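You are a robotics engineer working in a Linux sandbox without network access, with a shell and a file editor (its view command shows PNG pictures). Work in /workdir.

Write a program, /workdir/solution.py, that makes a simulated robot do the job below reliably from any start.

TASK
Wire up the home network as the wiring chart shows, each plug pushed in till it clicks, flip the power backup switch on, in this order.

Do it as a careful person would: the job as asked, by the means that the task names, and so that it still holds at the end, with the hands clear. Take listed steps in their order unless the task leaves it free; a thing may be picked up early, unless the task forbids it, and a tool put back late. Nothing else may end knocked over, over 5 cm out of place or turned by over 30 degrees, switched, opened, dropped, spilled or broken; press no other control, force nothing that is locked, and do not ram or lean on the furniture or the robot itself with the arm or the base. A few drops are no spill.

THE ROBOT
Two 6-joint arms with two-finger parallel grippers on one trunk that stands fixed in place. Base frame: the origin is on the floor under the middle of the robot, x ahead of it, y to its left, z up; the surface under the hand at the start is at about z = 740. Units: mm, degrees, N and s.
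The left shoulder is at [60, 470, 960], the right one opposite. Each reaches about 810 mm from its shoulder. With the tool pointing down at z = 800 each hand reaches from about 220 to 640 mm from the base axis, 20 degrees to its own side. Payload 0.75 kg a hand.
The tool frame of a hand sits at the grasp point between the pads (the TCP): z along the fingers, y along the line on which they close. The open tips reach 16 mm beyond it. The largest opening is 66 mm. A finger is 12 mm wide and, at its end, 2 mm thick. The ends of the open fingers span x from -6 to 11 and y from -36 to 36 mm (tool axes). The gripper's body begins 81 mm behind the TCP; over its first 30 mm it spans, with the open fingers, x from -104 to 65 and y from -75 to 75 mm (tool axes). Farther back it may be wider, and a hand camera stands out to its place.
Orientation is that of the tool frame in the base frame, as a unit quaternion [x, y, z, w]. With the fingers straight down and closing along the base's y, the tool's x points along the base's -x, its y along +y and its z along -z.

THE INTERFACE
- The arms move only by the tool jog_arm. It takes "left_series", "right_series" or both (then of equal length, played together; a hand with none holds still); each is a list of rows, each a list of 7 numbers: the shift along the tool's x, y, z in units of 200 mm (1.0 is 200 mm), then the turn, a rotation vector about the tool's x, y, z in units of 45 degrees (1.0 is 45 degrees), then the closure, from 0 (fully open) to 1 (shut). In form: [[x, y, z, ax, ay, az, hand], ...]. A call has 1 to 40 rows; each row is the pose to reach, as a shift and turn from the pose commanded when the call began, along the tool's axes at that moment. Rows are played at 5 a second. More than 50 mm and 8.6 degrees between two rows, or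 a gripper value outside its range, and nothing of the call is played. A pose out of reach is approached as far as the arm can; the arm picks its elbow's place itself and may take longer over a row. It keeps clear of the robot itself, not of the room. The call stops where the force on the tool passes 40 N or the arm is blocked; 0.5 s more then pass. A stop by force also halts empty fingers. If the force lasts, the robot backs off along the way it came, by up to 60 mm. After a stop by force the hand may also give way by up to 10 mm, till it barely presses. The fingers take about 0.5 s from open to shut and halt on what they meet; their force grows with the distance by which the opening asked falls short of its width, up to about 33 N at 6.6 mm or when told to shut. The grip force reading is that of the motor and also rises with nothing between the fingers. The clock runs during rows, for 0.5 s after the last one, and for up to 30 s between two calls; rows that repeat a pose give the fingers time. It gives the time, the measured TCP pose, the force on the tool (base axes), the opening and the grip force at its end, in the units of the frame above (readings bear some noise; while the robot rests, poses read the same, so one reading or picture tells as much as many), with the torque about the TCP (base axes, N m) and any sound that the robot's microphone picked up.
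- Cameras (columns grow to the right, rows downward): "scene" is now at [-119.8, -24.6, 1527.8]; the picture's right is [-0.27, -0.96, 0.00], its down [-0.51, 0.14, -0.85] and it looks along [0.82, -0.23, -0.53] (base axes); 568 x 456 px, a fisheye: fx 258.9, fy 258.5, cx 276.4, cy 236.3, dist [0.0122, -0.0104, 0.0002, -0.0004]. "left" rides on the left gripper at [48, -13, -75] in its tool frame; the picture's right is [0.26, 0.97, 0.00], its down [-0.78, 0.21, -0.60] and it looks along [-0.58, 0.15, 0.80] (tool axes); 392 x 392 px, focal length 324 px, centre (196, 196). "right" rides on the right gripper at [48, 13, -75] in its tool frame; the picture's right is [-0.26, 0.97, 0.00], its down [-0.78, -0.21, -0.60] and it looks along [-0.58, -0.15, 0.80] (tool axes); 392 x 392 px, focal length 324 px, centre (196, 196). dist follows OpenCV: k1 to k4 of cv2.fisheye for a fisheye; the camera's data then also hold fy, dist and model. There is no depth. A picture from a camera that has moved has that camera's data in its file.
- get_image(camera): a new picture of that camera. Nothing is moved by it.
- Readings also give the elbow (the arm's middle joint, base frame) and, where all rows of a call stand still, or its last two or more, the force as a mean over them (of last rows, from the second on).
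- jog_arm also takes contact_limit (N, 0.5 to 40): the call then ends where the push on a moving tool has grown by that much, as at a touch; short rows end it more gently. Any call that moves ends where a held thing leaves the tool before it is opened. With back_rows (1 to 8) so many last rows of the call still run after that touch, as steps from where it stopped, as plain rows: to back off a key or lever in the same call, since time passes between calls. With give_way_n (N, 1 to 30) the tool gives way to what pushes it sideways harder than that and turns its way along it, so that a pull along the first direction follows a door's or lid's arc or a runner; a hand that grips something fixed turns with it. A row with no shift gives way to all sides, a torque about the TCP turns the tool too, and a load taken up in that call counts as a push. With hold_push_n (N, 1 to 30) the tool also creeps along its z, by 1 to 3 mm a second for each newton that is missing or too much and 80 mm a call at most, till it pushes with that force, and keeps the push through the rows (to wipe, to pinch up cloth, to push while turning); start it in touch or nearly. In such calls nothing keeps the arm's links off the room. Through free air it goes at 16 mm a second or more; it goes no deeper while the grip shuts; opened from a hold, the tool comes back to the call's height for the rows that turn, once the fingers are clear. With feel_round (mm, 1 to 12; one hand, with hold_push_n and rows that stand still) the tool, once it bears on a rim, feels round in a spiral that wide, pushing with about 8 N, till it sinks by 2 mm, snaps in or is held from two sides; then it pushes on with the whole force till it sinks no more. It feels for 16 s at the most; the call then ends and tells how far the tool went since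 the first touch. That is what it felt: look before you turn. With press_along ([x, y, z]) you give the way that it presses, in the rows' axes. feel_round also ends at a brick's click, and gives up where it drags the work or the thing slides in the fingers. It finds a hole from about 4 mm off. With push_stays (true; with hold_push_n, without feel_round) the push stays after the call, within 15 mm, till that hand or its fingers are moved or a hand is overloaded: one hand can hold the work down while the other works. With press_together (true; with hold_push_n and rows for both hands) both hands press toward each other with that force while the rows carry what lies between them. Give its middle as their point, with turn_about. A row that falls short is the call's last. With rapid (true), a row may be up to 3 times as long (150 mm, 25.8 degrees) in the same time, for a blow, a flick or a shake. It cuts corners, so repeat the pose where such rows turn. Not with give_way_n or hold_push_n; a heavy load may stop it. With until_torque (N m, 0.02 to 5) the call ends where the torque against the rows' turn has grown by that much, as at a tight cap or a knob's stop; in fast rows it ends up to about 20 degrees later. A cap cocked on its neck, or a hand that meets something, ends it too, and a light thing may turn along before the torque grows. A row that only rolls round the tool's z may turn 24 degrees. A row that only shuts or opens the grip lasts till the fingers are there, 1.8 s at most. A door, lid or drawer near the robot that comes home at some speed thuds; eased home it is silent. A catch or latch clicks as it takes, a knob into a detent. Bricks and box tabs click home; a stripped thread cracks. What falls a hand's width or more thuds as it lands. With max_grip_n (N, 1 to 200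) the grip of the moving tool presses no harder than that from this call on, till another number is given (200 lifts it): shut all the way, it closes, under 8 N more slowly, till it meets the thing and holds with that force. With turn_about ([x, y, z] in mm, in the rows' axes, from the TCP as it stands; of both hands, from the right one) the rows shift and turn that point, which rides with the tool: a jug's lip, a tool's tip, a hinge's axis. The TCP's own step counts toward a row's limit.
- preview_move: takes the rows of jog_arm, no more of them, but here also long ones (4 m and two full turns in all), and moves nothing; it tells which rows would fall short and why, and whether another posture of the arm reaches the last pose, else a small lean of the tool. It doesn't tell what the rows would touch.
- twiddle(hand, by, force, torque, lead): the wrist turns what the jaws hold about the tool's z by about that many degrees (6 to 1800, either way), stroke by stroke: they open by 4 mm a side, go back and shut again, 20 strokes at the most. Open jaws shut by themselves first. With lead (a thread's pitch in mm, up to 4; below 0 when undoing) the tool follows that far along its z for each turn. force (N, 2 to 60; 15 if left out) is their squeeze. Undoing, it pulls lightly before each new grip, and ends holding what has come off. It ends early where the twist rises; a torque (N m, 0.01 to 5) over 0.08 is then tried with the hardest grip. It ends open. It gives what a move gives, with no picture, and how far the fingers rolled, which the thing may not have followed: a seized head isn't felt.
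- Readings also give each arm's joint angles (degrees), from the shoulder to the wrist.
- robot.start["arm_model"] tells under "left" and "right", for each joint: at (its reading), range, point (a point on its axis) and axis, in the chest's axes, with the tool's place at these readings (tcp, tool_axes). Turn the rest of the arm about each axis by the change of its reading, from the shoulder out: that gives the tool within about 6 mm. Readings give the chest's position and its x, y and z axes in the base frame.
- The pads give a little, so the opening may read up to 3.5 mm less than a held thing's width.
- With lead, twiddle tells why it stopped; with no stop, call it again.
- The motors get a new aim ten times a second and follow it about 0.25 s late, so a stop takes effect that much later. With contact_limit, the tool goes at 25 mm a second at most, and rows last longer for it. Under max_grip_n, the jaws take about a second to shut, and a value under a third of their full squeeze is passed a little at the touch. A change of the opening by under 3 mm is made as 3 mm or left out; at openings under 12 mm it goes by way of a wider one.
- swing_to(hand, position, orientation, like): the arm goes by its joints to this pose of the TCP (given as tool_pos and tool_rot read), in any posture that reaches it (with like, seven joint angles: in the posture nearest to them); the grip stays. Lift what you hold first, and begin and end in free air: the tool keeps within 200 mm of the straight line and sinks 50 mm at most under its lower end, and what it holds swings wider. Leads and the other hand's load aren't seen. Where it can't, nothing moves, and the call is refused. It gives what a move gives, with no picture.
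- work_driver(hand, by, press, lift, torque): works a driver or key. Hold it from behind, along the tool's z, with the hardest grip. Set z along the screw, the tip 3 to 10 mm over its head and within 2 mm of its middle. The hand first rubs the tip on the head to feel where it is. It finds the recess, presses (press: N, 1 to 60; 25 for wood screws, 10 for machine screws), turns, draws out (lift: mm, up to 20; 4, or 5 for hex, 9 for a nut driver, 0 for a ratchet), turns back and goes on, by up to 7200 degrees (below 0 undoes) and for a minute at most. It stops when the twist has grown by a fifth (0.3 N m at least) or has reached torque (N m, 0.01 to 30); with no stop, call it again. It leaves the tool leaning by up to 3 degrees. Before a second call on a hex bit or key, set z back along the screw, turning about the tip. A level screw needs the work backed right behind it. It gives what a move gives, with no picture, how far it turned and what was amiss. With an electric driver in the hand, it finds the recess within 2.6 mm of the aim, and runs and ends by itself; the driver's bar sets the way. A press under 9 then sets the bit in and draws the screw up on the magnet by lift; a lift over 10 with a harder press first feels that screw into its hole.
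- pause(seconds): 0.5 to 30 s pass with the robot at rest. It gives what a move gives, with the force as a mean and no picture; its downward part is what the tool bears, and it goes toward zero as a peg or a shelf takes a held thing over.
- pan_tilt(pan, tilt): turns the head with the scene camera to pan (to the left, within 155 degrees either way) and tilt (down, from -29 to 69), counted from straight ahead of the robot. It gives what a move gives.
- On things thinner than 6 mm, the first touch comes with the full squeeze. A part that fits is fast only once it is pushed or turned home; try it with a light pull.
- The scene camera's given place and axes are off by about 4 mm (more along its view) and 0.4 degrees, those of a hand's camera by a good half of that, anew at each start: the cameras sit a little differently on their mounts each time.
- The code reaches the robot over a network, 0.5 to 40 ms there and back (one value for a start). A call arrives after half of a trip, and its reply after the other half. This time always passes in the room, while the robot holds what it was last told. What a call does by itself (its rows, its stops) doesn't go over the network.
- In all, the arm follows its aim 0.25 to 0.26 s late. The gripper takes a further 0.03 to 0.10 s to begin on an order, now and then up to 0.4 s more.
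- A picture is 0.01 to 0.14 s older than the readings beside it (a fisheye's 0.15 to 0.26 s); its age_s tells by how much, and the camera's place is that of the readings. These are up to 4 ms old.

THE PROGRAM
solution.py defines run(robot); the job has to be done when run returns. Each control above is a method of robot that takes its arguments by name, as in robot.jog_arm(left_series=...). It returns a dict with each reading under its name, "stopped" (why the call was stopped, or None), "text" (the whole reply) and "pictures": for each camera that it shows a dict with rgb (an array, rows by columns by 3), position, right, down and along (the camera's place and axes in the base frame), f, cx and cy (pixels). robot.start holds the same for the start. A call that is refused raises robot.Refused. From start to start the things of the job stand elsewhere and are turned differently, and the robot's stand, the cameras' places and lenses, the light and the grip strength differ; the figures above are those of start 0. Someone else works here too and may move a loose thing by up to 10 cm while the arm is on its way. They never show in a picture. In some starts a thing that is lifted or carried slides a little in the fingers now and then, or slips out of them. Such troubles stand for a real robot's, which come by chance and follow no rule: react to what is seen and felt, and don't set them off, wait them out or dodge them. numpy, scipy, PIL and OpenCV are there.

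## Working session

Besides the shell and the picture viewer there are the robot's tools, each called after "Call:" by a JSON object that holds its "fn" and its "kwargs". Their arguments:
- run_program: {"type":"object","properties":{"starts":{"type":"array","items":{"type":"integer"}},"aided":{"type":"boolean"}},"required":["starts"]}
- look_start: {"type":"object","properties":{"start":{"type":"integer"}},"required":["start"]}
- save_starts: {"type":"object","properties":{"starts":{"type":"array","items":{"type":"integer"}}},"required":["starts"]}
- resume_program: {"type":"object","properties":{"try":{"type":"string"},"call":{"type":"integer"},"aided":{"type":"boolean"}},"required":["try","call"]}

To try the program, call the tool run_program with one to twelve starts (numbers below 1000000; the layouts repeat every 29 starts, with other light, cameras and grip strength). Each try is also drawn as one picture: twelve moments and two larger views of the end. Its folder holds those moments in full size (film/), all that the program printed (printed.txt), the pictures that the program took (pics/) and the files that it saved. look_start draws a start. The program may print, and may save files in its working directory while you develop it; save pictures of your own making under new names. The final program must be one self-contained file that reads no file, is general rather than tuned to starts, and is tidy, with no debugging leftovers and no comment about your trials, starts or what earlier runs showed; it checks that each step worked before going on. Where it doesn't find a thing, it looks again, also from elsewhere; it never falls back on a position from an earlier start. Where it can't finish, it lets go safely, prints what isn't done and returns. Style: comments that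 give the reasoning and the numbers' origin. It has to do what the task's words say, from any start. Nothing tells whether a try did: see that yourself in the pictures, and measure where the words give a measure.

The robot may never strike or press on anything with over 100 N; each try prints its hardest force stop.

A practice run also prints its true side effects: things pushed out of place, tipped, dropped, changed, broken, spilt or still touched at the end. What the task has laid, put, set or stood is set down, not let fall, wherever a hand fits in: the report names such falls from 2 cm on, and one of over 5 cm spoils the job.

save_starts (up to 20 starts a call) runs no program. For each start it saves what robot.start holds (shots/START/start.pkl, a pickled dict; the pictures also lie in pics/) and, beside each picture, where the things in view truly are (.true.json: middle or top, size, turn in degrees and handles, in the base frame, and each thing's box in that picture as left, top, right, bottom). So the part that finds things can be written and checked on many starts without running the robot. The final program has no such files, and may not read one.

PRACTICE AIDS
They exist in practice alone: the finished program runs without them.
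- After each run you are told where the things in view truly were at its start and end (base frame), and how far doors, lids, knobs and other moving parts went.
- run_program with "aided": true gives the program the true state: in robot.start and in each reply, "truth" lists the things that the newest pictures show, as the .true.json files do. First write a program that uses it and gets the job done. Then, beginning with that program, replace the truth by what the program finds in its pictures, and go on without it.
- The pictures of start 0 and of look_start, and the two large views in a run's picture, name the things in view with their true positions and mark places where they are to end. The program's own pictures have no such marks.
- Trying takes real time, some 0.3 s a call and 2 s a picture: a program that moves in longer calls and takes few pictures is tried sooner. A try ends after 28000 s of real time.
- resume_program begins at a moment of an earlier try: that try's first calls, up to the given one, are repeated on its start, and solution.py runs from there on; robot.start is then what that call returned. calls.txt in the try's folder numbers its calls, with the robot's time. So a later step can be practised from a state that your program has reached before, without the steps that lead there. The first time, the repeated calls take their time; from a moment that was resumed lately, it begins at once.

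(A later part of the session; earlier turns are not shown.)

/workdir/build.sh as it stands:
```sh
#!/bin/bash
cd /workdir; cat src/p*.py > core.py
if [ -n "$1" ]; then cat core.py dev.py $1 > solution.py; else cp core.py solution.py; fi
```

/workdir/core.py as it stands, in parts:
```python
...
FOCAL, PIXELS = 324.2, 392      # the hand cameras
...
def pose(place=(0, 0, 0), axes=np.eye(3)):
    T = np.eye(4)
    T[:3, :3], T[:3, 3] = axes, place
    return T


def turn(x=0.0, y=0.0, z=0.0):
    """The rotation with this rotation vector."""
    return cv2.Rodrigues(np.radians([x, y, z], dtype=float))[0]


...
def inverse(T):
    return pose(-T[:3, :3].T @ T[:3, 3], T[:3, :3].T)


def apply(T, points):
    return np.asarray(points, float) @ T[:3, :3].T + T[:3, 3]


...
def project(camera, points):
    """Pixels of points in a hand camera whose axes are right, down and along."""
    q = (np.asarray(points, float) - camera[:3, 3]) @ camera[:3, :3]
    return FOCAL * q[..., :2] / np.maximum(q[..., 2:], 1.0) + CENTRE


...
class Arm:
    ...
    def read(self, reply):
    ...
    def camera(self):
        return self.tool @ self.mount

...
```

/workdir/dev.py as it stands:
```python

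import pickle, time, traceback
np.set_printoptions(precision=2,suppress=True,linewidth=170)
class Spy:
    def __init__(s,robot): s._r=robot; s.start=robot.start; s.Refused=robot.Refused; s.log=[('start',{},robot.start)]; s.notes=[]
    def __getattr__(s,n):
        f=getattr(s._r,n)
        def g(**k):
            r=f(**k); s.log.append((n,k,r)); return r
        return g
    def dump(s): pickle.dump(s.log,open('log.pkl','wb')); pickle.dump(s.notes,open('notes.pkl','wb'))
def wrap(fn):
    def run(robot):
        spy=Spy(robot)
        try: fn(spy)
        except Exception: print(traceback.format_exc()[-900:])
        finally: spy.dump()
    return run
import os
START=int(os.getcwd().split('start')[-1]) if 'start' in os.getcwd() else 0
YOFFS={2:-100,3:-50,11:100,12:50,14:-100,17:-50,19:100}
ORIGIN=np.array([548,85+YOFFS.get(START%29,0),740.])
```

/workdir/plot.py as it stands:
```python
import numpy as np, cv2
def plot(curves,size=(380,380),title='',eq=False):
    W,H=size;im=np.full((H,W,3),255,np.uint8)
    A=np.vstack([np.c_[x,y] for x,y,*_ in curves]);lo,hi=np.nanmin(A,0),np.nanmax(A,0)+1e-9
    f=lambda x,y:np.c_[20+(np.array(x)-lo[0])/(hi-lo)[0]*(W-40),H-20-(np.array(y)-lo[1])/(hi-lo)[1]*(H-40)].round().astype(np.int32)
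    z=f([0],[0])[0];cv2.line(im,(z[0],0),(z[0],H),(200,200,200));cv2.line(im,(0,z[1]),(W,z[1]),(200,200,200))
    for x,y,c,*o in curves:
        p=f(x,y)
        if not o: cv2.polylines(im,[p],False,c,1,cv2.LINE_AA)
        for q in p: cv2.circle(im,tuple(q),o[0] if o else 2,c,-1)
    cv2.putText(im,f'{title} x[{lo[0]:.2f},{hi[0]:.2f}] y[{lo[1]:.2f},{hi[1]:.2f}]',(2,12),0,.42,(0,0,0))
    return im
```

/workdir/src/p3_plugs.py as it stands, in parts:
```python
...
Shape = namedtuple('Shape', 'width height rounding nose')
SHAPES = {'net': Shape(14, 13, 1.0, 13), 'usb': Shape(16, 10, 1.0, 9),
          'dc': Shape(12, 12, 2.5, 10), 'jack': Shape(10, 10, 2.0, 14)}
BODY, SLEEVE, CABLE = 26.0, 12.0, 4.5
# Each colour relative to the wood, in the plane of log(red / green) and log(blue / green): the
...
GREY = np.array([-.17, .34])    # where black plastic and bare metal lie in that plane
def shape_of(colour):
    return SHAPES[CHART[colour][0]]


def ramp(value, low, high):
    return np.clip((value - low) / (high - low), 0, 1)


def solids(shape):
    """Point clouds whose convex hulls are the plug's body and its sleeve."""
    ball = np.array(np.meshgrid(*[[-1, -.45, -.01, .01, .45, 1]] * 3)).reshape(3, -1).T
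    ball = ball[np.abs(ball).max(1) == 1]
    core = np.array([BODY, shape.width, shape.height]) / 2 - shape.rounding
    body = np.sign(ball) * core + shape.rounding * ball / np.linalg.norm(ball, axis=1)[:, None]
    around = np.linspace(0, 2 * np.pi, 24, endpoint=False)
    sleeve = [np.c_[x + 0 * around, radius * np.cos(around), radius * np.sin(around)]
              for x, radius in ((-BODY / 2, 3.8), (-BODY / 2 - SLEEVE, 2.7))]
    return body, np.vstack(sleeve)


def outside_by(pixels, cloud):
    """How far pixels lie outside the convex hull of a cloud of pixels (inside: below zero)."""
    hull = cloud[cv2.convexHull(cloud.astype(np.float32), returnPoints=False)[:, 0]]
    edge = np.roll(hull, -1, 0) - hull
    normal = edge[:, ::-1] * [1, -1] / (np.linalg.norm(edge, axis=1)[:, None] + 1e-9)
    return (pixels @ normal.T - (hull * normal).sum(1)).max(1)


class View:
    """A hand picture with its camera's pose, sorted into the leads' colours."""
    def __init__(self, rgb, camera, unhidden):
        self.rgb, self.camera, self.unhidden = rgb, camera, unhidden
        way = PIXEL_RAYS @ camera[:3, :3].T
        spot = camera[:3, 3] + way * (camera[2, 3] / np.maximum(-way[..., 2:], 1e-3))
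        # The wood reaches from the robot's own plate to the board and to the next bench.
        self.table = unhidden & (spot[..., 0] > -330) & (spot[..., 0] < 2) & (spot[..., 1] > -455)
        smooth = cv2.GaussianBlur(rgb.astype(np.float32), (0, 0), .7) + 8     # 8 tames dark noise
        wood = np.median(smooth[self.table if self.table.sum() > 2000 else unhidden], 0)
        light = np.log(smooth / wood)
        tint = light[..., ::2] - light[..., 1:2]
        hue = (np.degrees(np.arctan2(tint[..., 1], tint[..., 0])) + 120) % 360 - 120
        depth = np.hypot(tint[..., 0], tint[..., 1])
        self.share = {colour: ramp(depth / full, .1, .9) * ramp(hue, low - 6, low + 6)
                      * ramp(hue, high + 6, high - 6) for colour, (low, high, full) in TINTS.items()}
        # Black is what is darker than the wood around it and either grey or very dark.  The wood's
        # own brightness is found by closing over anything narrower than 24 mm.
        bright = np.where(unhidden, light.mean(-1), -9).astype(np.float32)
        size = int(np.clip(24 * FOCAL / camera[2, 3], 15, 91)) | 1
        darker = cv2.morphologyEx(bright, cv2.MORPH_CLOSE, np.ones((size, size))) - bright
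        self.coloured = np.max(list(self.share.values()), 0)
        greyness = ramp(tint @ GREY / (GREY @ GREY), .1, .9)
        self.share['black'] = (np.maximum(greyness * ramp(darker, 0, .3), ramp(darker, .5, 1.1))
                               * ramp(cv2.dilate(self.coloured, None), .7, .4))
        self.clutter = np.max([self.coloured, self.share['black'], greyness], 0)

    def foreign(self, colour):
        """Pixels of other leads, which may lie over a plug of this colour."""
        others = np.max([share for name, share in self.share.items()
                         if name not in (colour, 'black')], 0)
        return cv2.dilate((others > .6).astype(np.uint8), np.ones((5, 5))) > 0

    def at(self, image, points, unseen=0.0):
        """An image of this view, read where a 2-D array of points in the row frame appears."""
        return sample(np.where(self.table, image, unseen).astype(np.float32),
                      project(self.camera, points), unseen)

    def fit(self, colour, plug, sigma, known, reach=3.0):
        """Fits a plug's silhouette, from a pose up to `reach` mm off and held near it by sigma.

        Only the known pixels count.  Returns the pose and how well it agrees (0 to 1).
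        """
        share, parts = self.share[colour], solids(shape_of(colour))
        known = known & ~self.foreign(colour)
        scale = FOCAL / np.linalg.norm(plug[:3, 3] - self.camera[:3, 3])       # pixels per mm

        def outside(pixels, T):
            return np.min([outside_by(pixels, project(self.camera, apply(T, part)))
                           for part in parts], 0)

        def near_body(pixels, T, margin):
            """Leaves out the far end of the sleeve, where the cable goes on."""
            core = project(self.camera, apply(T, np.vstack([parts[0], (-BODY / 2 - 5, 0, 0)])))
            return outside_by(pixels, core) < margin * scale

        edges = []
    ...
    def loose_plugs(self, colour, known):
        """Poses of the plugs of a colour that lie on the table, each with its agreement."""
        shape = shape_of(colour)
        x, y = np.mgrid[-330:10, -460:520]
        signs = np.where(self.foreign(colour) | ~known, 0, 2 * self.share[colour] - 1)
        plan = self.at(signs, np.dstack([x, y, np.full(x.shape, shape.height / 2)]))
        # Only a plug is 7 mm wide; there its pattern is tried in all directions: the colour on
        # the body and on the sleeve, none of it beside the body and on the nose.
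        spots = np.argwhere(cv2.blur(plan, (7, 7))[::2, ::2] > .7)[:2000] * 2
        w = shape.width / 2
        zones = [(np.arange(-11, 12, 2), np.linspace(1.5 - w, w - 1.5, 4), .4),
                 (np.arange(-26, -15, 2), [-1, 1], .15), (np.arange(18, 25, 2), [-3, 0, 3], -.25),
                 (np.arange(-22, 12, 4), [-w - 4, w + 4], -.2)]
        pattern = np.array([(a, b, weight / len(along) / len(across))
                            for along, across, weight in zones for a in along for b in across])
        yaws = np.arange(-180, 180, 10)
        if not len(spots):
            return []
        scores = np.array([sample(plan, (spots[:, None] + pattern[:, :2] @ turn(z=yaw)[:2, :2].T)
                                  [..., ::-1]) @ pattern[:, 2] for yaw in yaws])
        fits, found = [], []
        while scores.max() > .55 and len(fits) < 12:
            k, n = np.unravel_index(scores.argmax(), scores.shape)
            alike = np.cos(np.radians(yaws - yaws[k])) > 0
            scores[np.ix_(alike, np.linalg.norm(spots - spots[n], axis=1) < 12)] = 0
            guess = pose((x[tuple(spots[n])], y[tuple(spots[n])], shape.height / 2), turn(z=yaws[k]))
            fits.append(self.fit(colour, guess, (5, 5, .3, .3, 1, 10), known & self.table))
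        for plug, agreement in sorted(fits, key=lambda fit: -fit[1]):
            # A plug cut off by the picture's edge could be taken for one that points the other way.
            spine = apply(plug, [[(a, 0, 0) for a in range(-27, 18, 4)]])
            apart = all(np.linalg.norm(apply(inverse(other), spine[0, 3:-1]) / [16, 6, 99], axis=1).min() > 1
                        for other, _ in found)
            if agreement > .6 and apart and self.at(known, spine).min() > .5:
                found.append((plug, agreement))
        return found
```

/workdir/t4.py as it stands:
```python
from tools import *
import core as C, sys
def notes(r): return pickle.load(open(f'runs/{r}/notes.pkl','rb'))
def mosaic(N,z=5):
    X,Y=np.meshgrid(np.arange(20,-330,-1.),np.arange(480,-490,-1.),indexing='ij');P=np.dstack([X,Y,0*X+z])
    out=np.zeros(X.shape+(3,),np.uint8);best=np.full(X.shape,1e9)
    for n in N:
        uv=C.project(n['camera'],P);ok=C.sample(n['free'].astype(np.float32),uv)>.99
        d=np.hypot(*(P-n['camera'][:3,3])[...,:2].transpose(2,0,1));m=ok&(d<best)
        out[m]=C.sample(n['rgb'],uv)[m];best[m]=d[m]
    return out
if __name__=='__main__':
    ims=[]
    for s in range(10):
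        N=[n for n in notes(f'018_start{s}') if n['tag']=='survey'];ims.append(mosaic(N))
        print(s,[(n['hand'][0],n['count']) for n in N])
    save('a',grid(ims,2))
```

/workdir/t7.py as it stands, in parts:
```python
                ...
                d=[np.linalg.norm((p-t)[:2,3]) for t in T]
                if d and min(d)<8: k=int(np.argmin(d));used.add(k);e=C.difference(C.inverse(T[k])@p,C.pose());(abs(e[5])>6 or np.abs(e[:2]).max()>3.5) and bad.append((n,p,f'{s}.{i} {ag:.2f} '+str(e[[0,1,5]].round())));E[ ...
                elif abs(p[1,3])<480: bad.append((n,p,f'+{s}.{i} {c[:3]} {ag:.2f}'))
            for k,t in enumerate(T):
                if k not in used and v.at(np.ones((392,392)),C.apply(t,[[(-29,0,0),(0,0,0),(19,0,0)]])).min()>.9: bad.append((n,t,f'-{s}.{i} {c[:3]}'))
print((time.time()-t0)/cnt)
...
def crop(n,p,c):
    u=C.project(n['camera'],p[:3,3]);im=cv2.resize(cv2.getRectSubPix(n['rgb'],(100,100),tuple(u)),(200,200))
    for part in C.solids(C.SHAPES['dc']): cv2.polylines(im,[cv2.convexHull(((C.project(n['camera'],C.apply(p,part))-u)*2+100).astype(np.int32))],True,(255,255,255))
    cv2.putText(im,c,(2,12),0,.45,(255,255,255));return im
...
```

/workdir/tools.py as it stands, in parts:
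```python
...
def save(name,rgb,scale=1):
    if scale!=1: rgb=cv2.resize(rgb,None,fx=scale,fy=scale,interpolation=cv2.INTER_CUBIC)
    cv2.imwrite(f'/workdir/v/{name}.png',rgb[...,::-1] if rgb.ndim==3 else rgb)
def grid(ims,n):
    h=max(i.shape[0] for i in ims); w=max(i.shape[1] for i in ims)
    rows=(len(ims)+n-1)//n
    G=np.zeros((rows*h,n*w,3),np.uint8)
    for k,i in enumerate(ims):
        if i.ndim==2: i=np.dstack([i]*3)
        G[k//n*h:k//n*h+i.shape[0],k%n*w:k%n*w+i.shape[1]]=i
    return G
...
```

View /workdir/v/a.png

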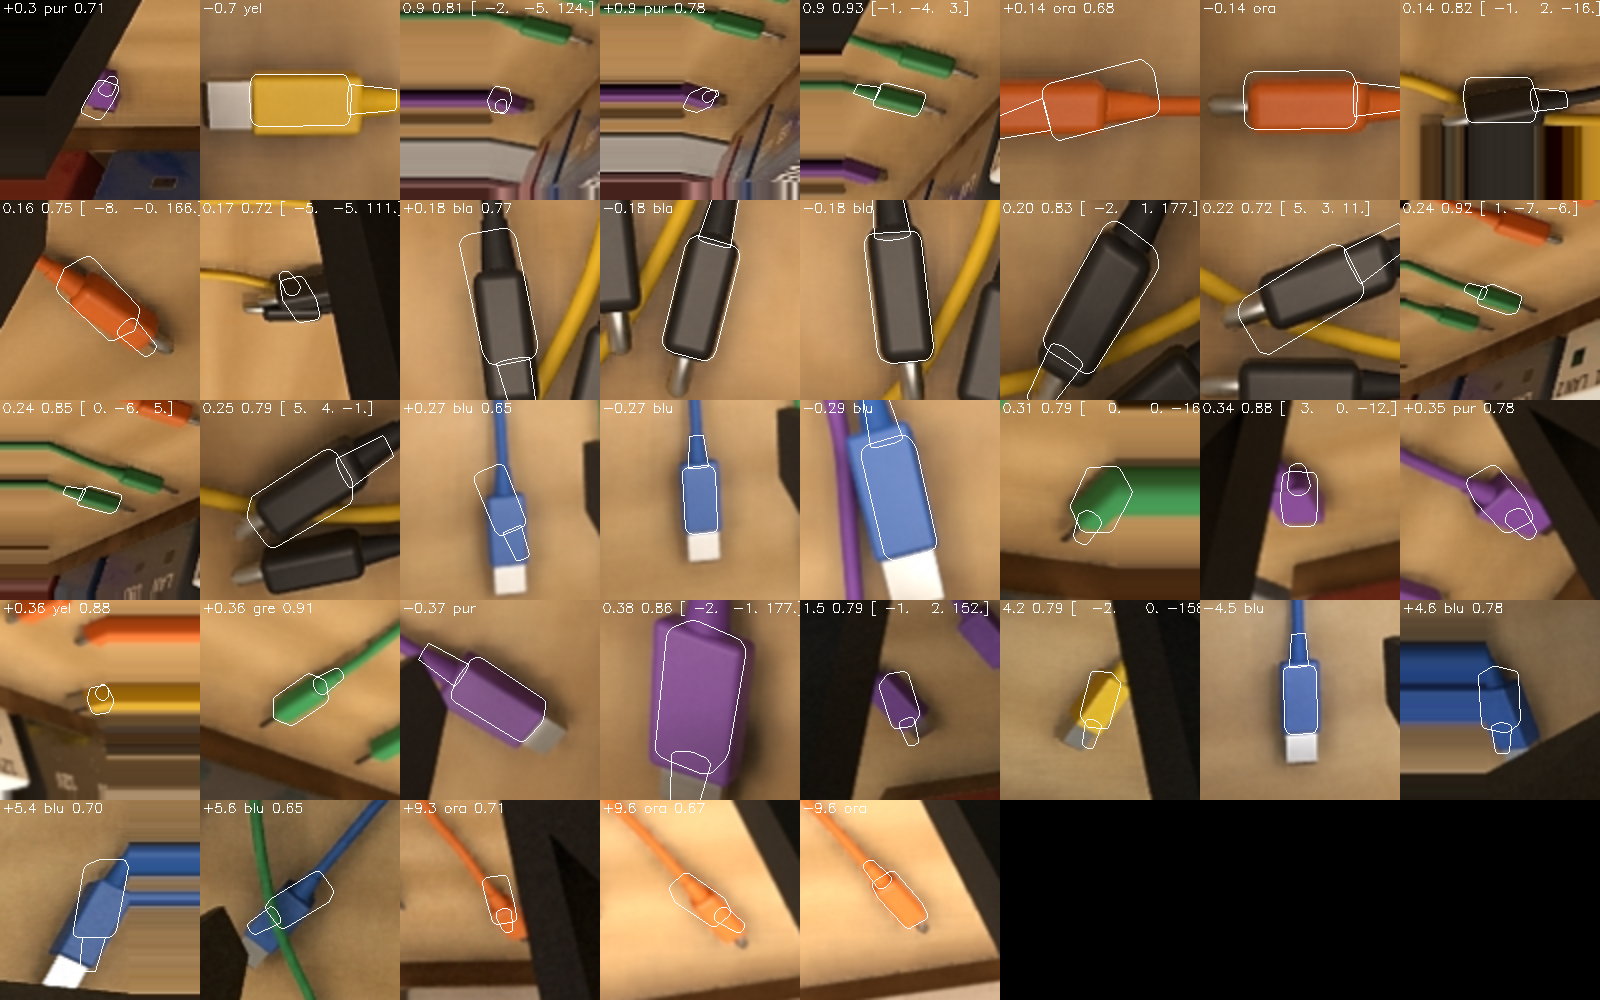

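```bash
cd /workdir && python - <<'EOF'
s=open('src/p3_plugs.py').read()
s=s.replace('''    normal = edge[:, ::-1] * [1, -1] / (np.linalg.norm(edge, axis=1)[:, None] + 1e-9)
    return (pixels @ normal.T - (hull * normal).sum(1)).max(1)''','''    normal = edge[:, ::-1] * [1, -1] / (np.linalg.norm(edge, axis=1)[:, None] + 1e-9)
    return (pixels @ normal.T - (cloud @ normal.T).max(0)).max(1)''')
open('src/p3_plugs.py','w').write(s)
EOF
./build.sh; cat > t8.py <<'EOF'
from t6 import *
from scipy.optimize import least_squares
np.set_printoptions(precision=2,suppress=True,linewidth=170)
N=[n for n in notes('018_start0') if n['tag']!='survey']
CEN=dict(yellow=(515,254),orange=(456,146),black=(392,361),blue=(391,-192),purple=(505,-246),green=(506,-90))
YAW=dict(yellow=-12,orange=6,black=-1,blue=-7,purple=-21,green=-1)
def solids(p):
    L,w,h,r,sl,r0,r1=p
    ball = np.array(np.meshgrid(*[[-1, -.45, -.01, .01, .45, 1]] * 3)).reshape(3, -1).T
    ball = ball[np.abs(ball).max(1) == 1]
    body = np.sign(ball) * (np.array([L,w,h])/2-r) + r * ball / np.linalg.norm(ball, axis=1)[:, None]
    a = np.linspace(0, 2 * np.pi, 24, endpoint=False)
    return body,np.vstack([np.c_[x + 0 * a, q * np.cos(a), q * np.sin(a)] for x, q in ((-L / 2, r0), (-L / 2 - sl, r1))])
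ims=[]
for c in CEN:
    sh=C.shape_of(c);V=[]
    T0=C.pose(np.r_[CEN[c],740+sh.height/2]-N[0]['origin'],C.turn(z=YAW[c]))@C.pose((-1,0,0))
    for n in N:
        if n['tag']!=c: continue
        v=C.View(n['rgb'],n['camera'],n['free']);T,ag=v.fit(c,T0,(5,5,.1,.1,.1,2),v.table);known=v.table&~v.foreign(c);E=[]
        for s,k,o in((v.share[c],known,1),(v.share[c].T,known.T,-1)):
            r,cc=np.nonzero(((s[:,1:]>.5)!=(s[:,:-1]>.5))&k[:,1:]&k[:,:-1]);a,b=s[r,cc],s[r,cc+1];E.append(np.c_[cc+(.5-a)/(b-a),r][:,::o])
        E=np.vstack(E);core=C.project(v.camera,C.apply(T,np.vstack([solids((28,sh.width,sh.height,1,10,4,3))[0],(-19,0,0)])))
        V.append((v,T,E[C.outside_by(E,core)<9]))
        if c=='black': u=tuple(C.project(v.camera,T[:3,3]));ims+=[np.vstack([cv2.getRectSubPix(n['rgb'],(150,150),u),np.dstack([cv2.getRectSubPix(np.uint8(v.share[c]*255),(150,150),u)]*3)])]
    def res(x):
        P=solids([x[0],x[1],x[2],x[3],10,x[4],x[5]])
        return np.concatenate([np.min([C.outside_by(E,C.project(v.camera,C.apply(T@C.pose((*x[7+3*i:9+3*i],0),C.turn(z=x[9+3*i])),p))) for p in P],0)-x[6] for i,(v,T,E) in enumerate(V)]+[[x[6]*3]])
    r=least_squares(res,np.r_[27,sh.width,sh.height,sh.rounding,3.8,2.8,0,np.zeros(3*len(V))],loss='cauchy',f_scale=.5,diff_step=None,max_nfev=30)
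    print(c,r.x[:7],np.median(np.abs(r.fun)).round(2),np.mean([(C.inverse(T0)@T)[0,3]-1+r.x[7+3*i] for i,(v,T,E) in enumerate(V)]).round(2))
save('a',grid(ims,8),1.4)
EOF
python t8.py
```

```text
yellow [27.6  14.33 13.43  1.52  4.33  2.99  0.02] 0.15 -1.7
orange [27.46 11.08 11.59  2.63  4.1   2.88  0.34] 0.12 -0.44
black [26.34  8.71 10.98  2.37  3.13  1.91  2.54] 0.4 0.67
blue [28.07 14.38 13.12  1.79  4.22  2.75  0.04] 0.15 -1.69
purple [29.09 16.87 11.97  2.37  4.59  3.22 -1.14] 0.18 0.39
green [28.87 10.61 11.57  3.47  4.34  3.06 -1.09] 0.12 -2.52
```

View /workdir/v/a.png

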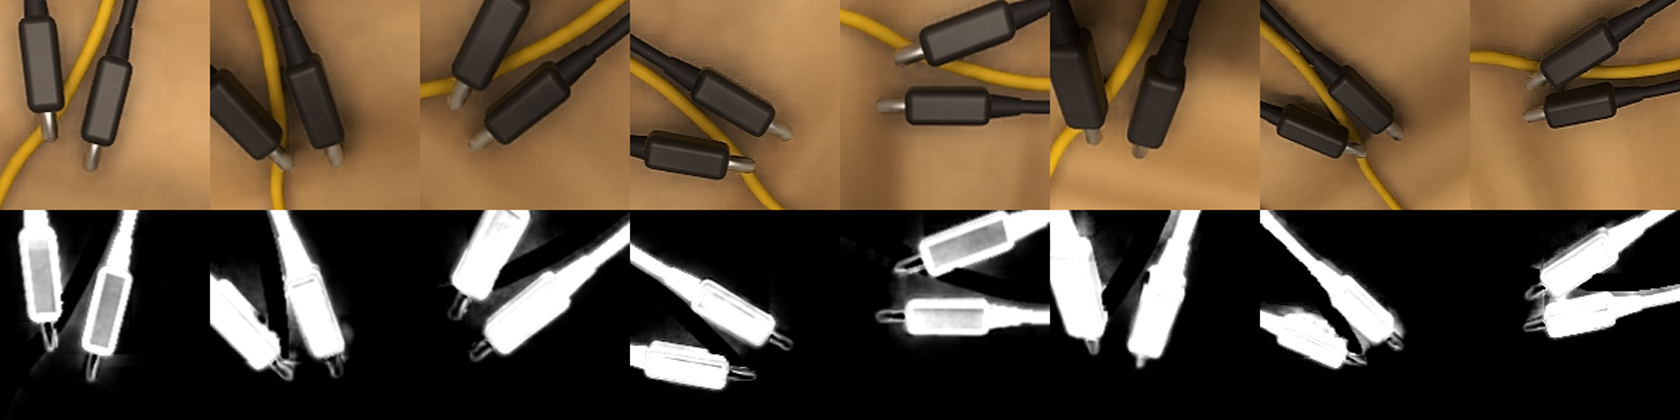

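```bash
cd /workdir && python - <<'EOF'
s=open('src/p3_plugs.py').read()
s=s.replace("""{'net': Shape(14, 13, 1.0, 13), 'usb': Shape(16, 10, 1.0, 9),
          'dc': Shape(12, 12, 2.5, 10), 'jack': Shape(10, 10, 2.0, 14)}
BODY, SLEEVE, CABLE = 26.0, 12.0, 4.5""","""{'net': Shape(14, 13, 1.5, 13), 'usb': Shape(16, 10.4, 1.5, 9),
          'dc': Shape(11.4, 11.4, 2.7, 10), 'jack': Shape(10, 10, 2.6, 14)}
BODY, SLEEVE, CABLE = 28.0, 10.0, 4.5""")
s=s.replace("((-BODY / 2, 3.8), (-BODY / 2 - SLEEVE, 2.7))","((-BODY / 2, 4.2), (-BODY / 2 - SLEEVE, 2.8))")
s=s.replace("""(np.maximum(greyness * ramp(darker, 0, .3), ramp(darker, .5, 1.1))
                               * ramp(cv2.dilate(self.coloured, None), .7, .4))""","""(np.maximum(greyness * ramp(darker, 0, .3), ramp(darker, .7, 1.4))
                               * ramp(cv2.dilate(self.coloured, None), .8, .55))""")
s=s.replace("np.arange(-11, 12, 2)","np.arange(-12, 13, 2)").replace("np.arange(18, 25, 2)","np.arange(19, 26, 2)")
s=s.replace("for a in range(-27, 18, 4)","for a in range(-30, 23, 4)").replace("spine[0, 3:-1]","spine[0, 4:-2]")
open('src/p3_plugs.py','w').write(s)
s=open('t6.py').read().replace("-12)/2","-10)/2");open('t6.py','w').write(s)
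s=open('t7.py').read().replace("(-29,0,0),(0,0,0),(19,0,0)","(-32,0,0),(-10,0,0),(10,0,0),(24,0,0)").replace("C.SHAPES['dc']","C.shape_of([k for k in C.CHART if k[:3] in c][0])").replace("{ag:.2f} '+str","{c[:3]}{ag:.2f} '+str");open('t7.py','w').write(s)
EOF
./build.sh; python t7.py
```

```text
0.44899009574543347
yellow 0 27 [-0.72  0.41  0.5   0.12  0.95] [0.64 0.5  0.51] [2.   1.62 1.01] 0.92
yellow 1 18 [-0.43  0.59  0.58 -3.71  0.94] [ 2.09  1.35 37.3 ] [  7.38   5.43 143.7 ] 0.76
orange 0 30 [ 0.08  0.37 -0.29 -0.02  0.96] [0.59 0.43 0.43] [1.26 1.56 1.31] 0.89
orange 1 12 [  0.17  -0.38  -0.28 -10.27   0.95] [ 1.1   1.98 33.37] [  3.66   4.96 120.93] 0.62
black 0 22 [ 2.24  0.75 -0.51  1.94  0.75] [1.21 0.82 3.64] [4.75 2.26 8.01] 0.63
black 1 13 [ 2.11 -0.19 -2.2   5.63  0.88] [ 1.6   2.52 19.31] [ 5.67  4.86 71.69] 0.74
blue 0 31 [ 0.63 -0.25  0.28 -0.36  0.96] [0.96 0.68 0.83] [2.84 1.48 1.87] 0.91
blue 1 9 [-0.14 -0.7   0.5   0.52  0.98] [0.57 1.49 0.47] [1.04 2.62 1.47] 0.97
purple 0 33 [-0.09 -0.07  0.18 -0.05  0.96] [0.85 0.43 0.6 ] [1.86 1.03 1.51] 0.93
purple 1 17 [-0.39 -0.94  0.1   9.56  0.95] [ 1.92  0.75 38.1 ] [  7.48   2.04 161.94] 0.77
green 0 44 [-0.08  0.07 -0.05 -0.33  0.92] [0.6  0.62 1.14] [1.35 1.65 2.52] 0.84
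green 1 15 [ -0.13  -1.14  -0.09 -11.58   0.92] [ 0.82  2.97 39.13] [  2.02   6.59 157.32] 0.73
47
```

View /workdir/v/a.png

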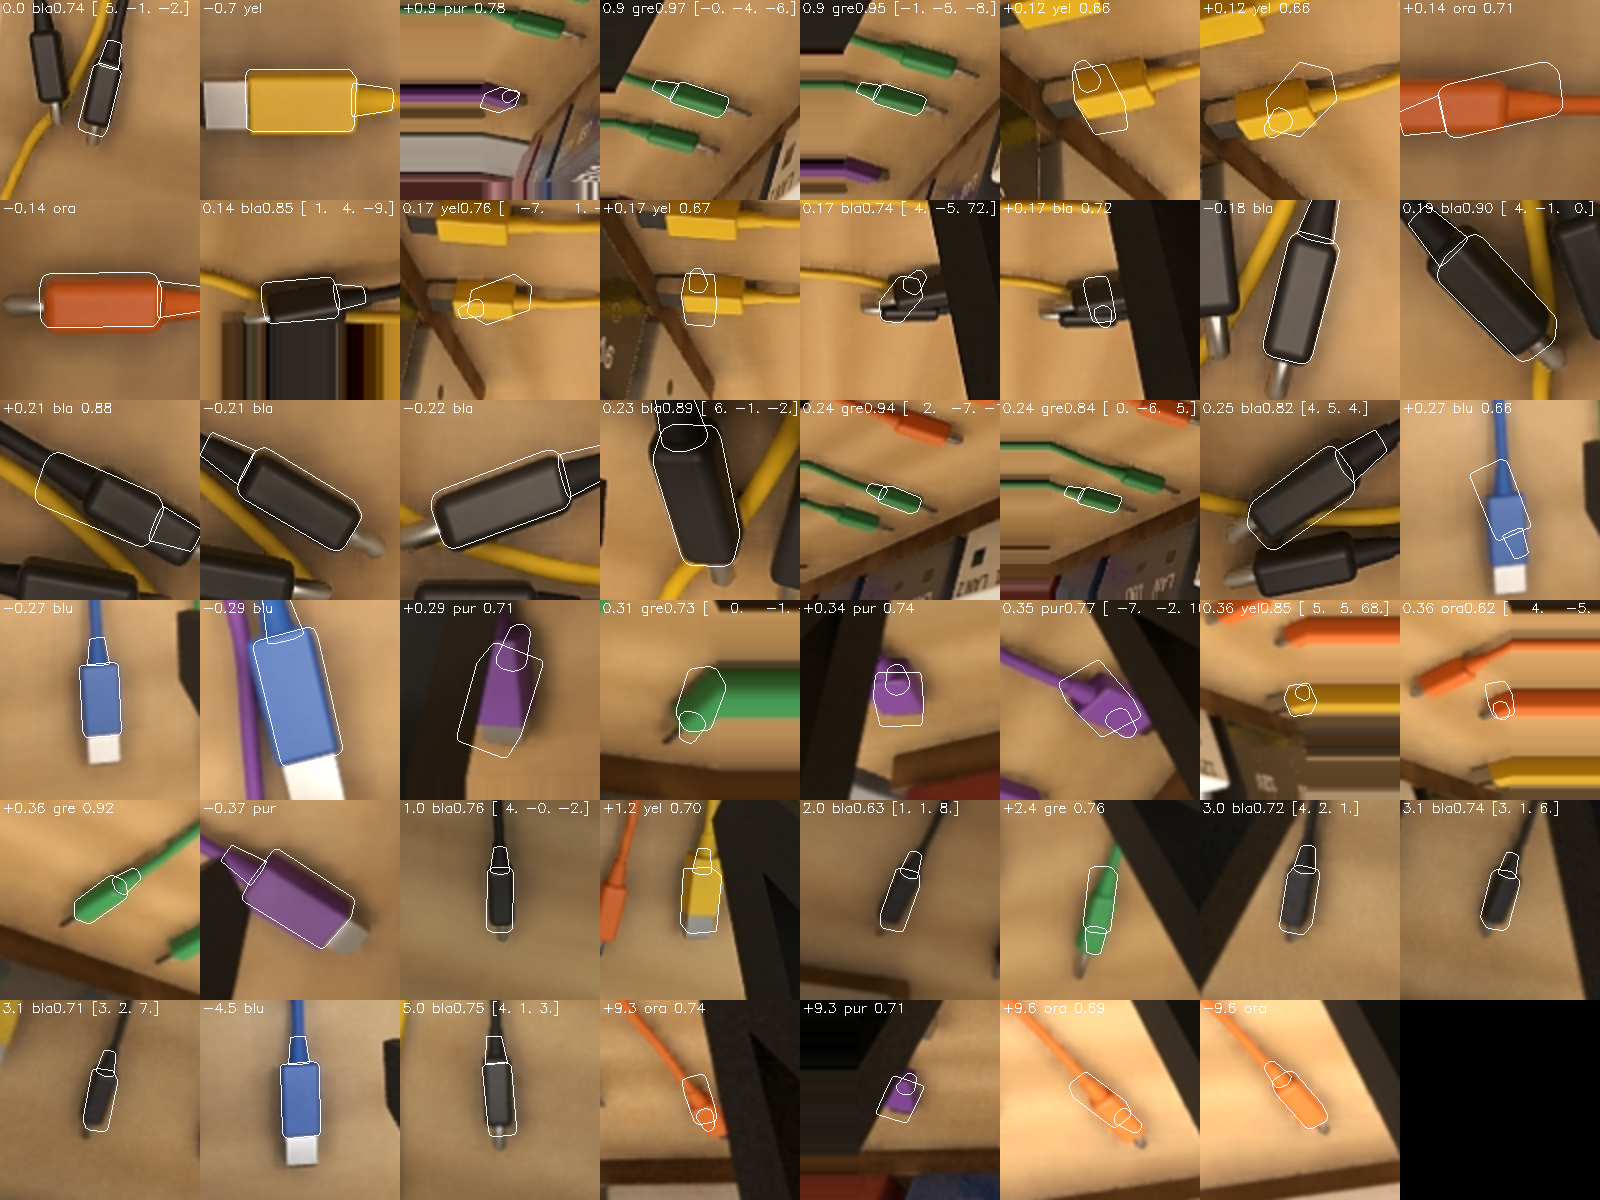

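```bash
cd /workdir && python - <<'EOF'
s=open('src/p3_plugs.py').read()
a=s.index("        # Black is what is darker");b=s.index("    def foreign")
s=s[:a]+'''        self.coloured = np.max(list(self.share.values()), 0)
        # Black plastic may be glossy and shaded wood dark, so black is told by its lack of the
        # wood's warmth.  The wood's own is found by closing over anything narrower than 24 mm.
        warmth = np.exp(light[..., ::2] - GREY) @ np.float32([1, -1])
        warmth = np.where(unhidden & (self.coloured < .3), warmth, 0).astype(np.float32)
        size = int(np.clip(24 * FOCAL / camera[2, 3], 15, 91)) | 1
        around = cv2.morphologyEx(cv2.blur(warmth, (3, 3)), cv2.MORPH_CLOSE, np.ones((size, size)))
        warmth = np.exp(light[..., ::2] - GREY) @ np.float32([1, -1]) / np.maximum(around, .05)
        self.share['black'] = ramp(warmth, .85, -.05) * ramp(cv2.dilate(self.coloured, None), .8, .55)
        self.clutter = np.maximum(self.coloured, self.share['black'])

'''+s[b:]
s=s.replace("""        share, parts = self.share[colour], solids(shape_of(colour))
        known = known & ~self.foreign(colour)
""","""        share, shape = self.share[colour], shape_of(colour)
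        parts = solids(shape)
        known = known & ~self.foreign(colour)
""")
s=s.replace("""            return outside_by(pixels, core) < margin * scale
""","""            near = outside_by(pixels, core) < margin * scale
            if colour == 'black':       # the metal nose may look black as well
                nose = [(BODY / 2 + a, b, c) for a in (3, 20) for b in (-4, 4) for c in (-4, 3)]
                near &= outside_by(pixels, project(self.camera, apply(T, nose))) > 0
            return near
""")
s=s.replace("2 * self.share[colour] - 1)","2 * ramp(self.share[colour], .35, .6) - 1)")
s=s.replace("(np.arange(-26, -15, 2), [-1, 1], .15), (np.arange(19, 26, 2), [-3, 0, 3], -.25),","(np.arange(-32, -15, 2), [-1, 1], .15), (np.arange(20, 33, 2), [-3, 0, 3], -.25),")
a=s.index("            fits.append(self.fit(")
s=s[:a]+'''            plug, agreement = self.fit(colour, guess, (5, 5, .3, .3, 1, 10), known & self.table)
            fits.append((plug, agreement, agreement + score / 2))
        # A plug that is cut off or seen at a flat angle could be taken for one that is turned.
        extent = np.array([(a, b, 0) for a in range(-30, 23, 4) for b in (-w - 2, 0, w + 2)])
        for plug, agreement, _ in sorted(fits, key=lambda fit: -fit[2]):
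            way = plug[:3, 3] - self.camera[:3, 3]
            whole = self.at(known, apply(plug, extent[None])).mean() > .9
            apart = all(np.linalg.norm(apply(inverse(other) @ plug, extent[13:-6:3]) / [17, 7, 99], axis=1).min() > 1
                        for other, _ in found)
            if agreement > .7 and whole and apart and np.linalg.norm(way[:2]) < -1.6 * way[2]:
                found.append((plug, agreement))
        return found
'''
s=s.replace("            alike = np.cos","            score, alike = scores[k, n], np.cos").replace("score, alike = scores[k, n], np.cos(np.radians(yaws - yaws[k])) > 0","score, alike = scores[k, n], np.cos(np.radians(yaws - yaws[k])) > 0")
open('src/p3_plugs.py','w').write(s)
s=open('t7.py').read().replace("[[(-32,0,0),(-10,0,0),(10,0,0),(24,0,0)]])).min()>.9","[[(a,b,0) for a in (-30,-10,10,22) for b in (-9,9)]])).min()>.9 and np.linalg.norm((t-v.camera)[:2,3])<1.5*v.camera[2,3]");open('t7.py','w').write(s)
EOF
./build.sh; python t7.py
```

```text
0.4786930734461004
yellow 0 27 [-0.63  0.46  0.51  0.12  0.94] [0.69 0.52 0.55] [2.   1.61 1.56] 0.9
yellow 1 17 [-0.58  0.26  0.61 10.76  0.95] [ 1.03  0.6  41.67] [  4.5    1.55 177.43] 0.81
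orange 0 30 [ 0.03  0.34 -0.29 -0.03  0.96] [0.62 0.45 0.47] [1.46 1.56 1.53] 0.91
orange 1 10 [-0.39  0.25 -0.28 17.81  0.97] [ 0.32  1.   53.91] [  0.88   1.64 179.54] 0.85
black 0 22 [ 1.28  0.34 -0.52  0.58  0.89] [0.59 0.59 1.78] [2.35 1.38 3.65] 0.82
black 1 17 [ 1.56  0.21 -2.49 10.55  0.89] [ 1.85  2.26 41.07] [  6.08   6.54 174.44] 0.77
blue 0 33 [ 0.56 -0.17  0.29 -0.28  0.96] [0.99 0.64 0.79] [2.84 1.51 1.86] 0.91
blue 1 10 [-0.17 -0.74  0.51  0.47  0.98] [0.55 1.43 0.49] [1.02 2.63 1.61] 0.97
purple 0 33 [-0.12 -0.07  0.18 -0.03  0.96] [0.83 0.43 0.59] [1.81 1.03 1.44] 0.93
purple 1 15 [-0.04 -0.92  0.1   0.05  0.96] [0.68 0.74 0.49] [1.22 2.01 0.87] 0.93
green 0 44 [-0.1   0.08 -0.05 -0.36  0.92] [0.59 0.63 1.13] [1.29 1.63 2.55] 0.85
green 1 8 [-0.39  0.71 -0.11  0.57  0.94] [0.67 1.08 1.09] [1.6  1.83 2.06] 0.93
10
```

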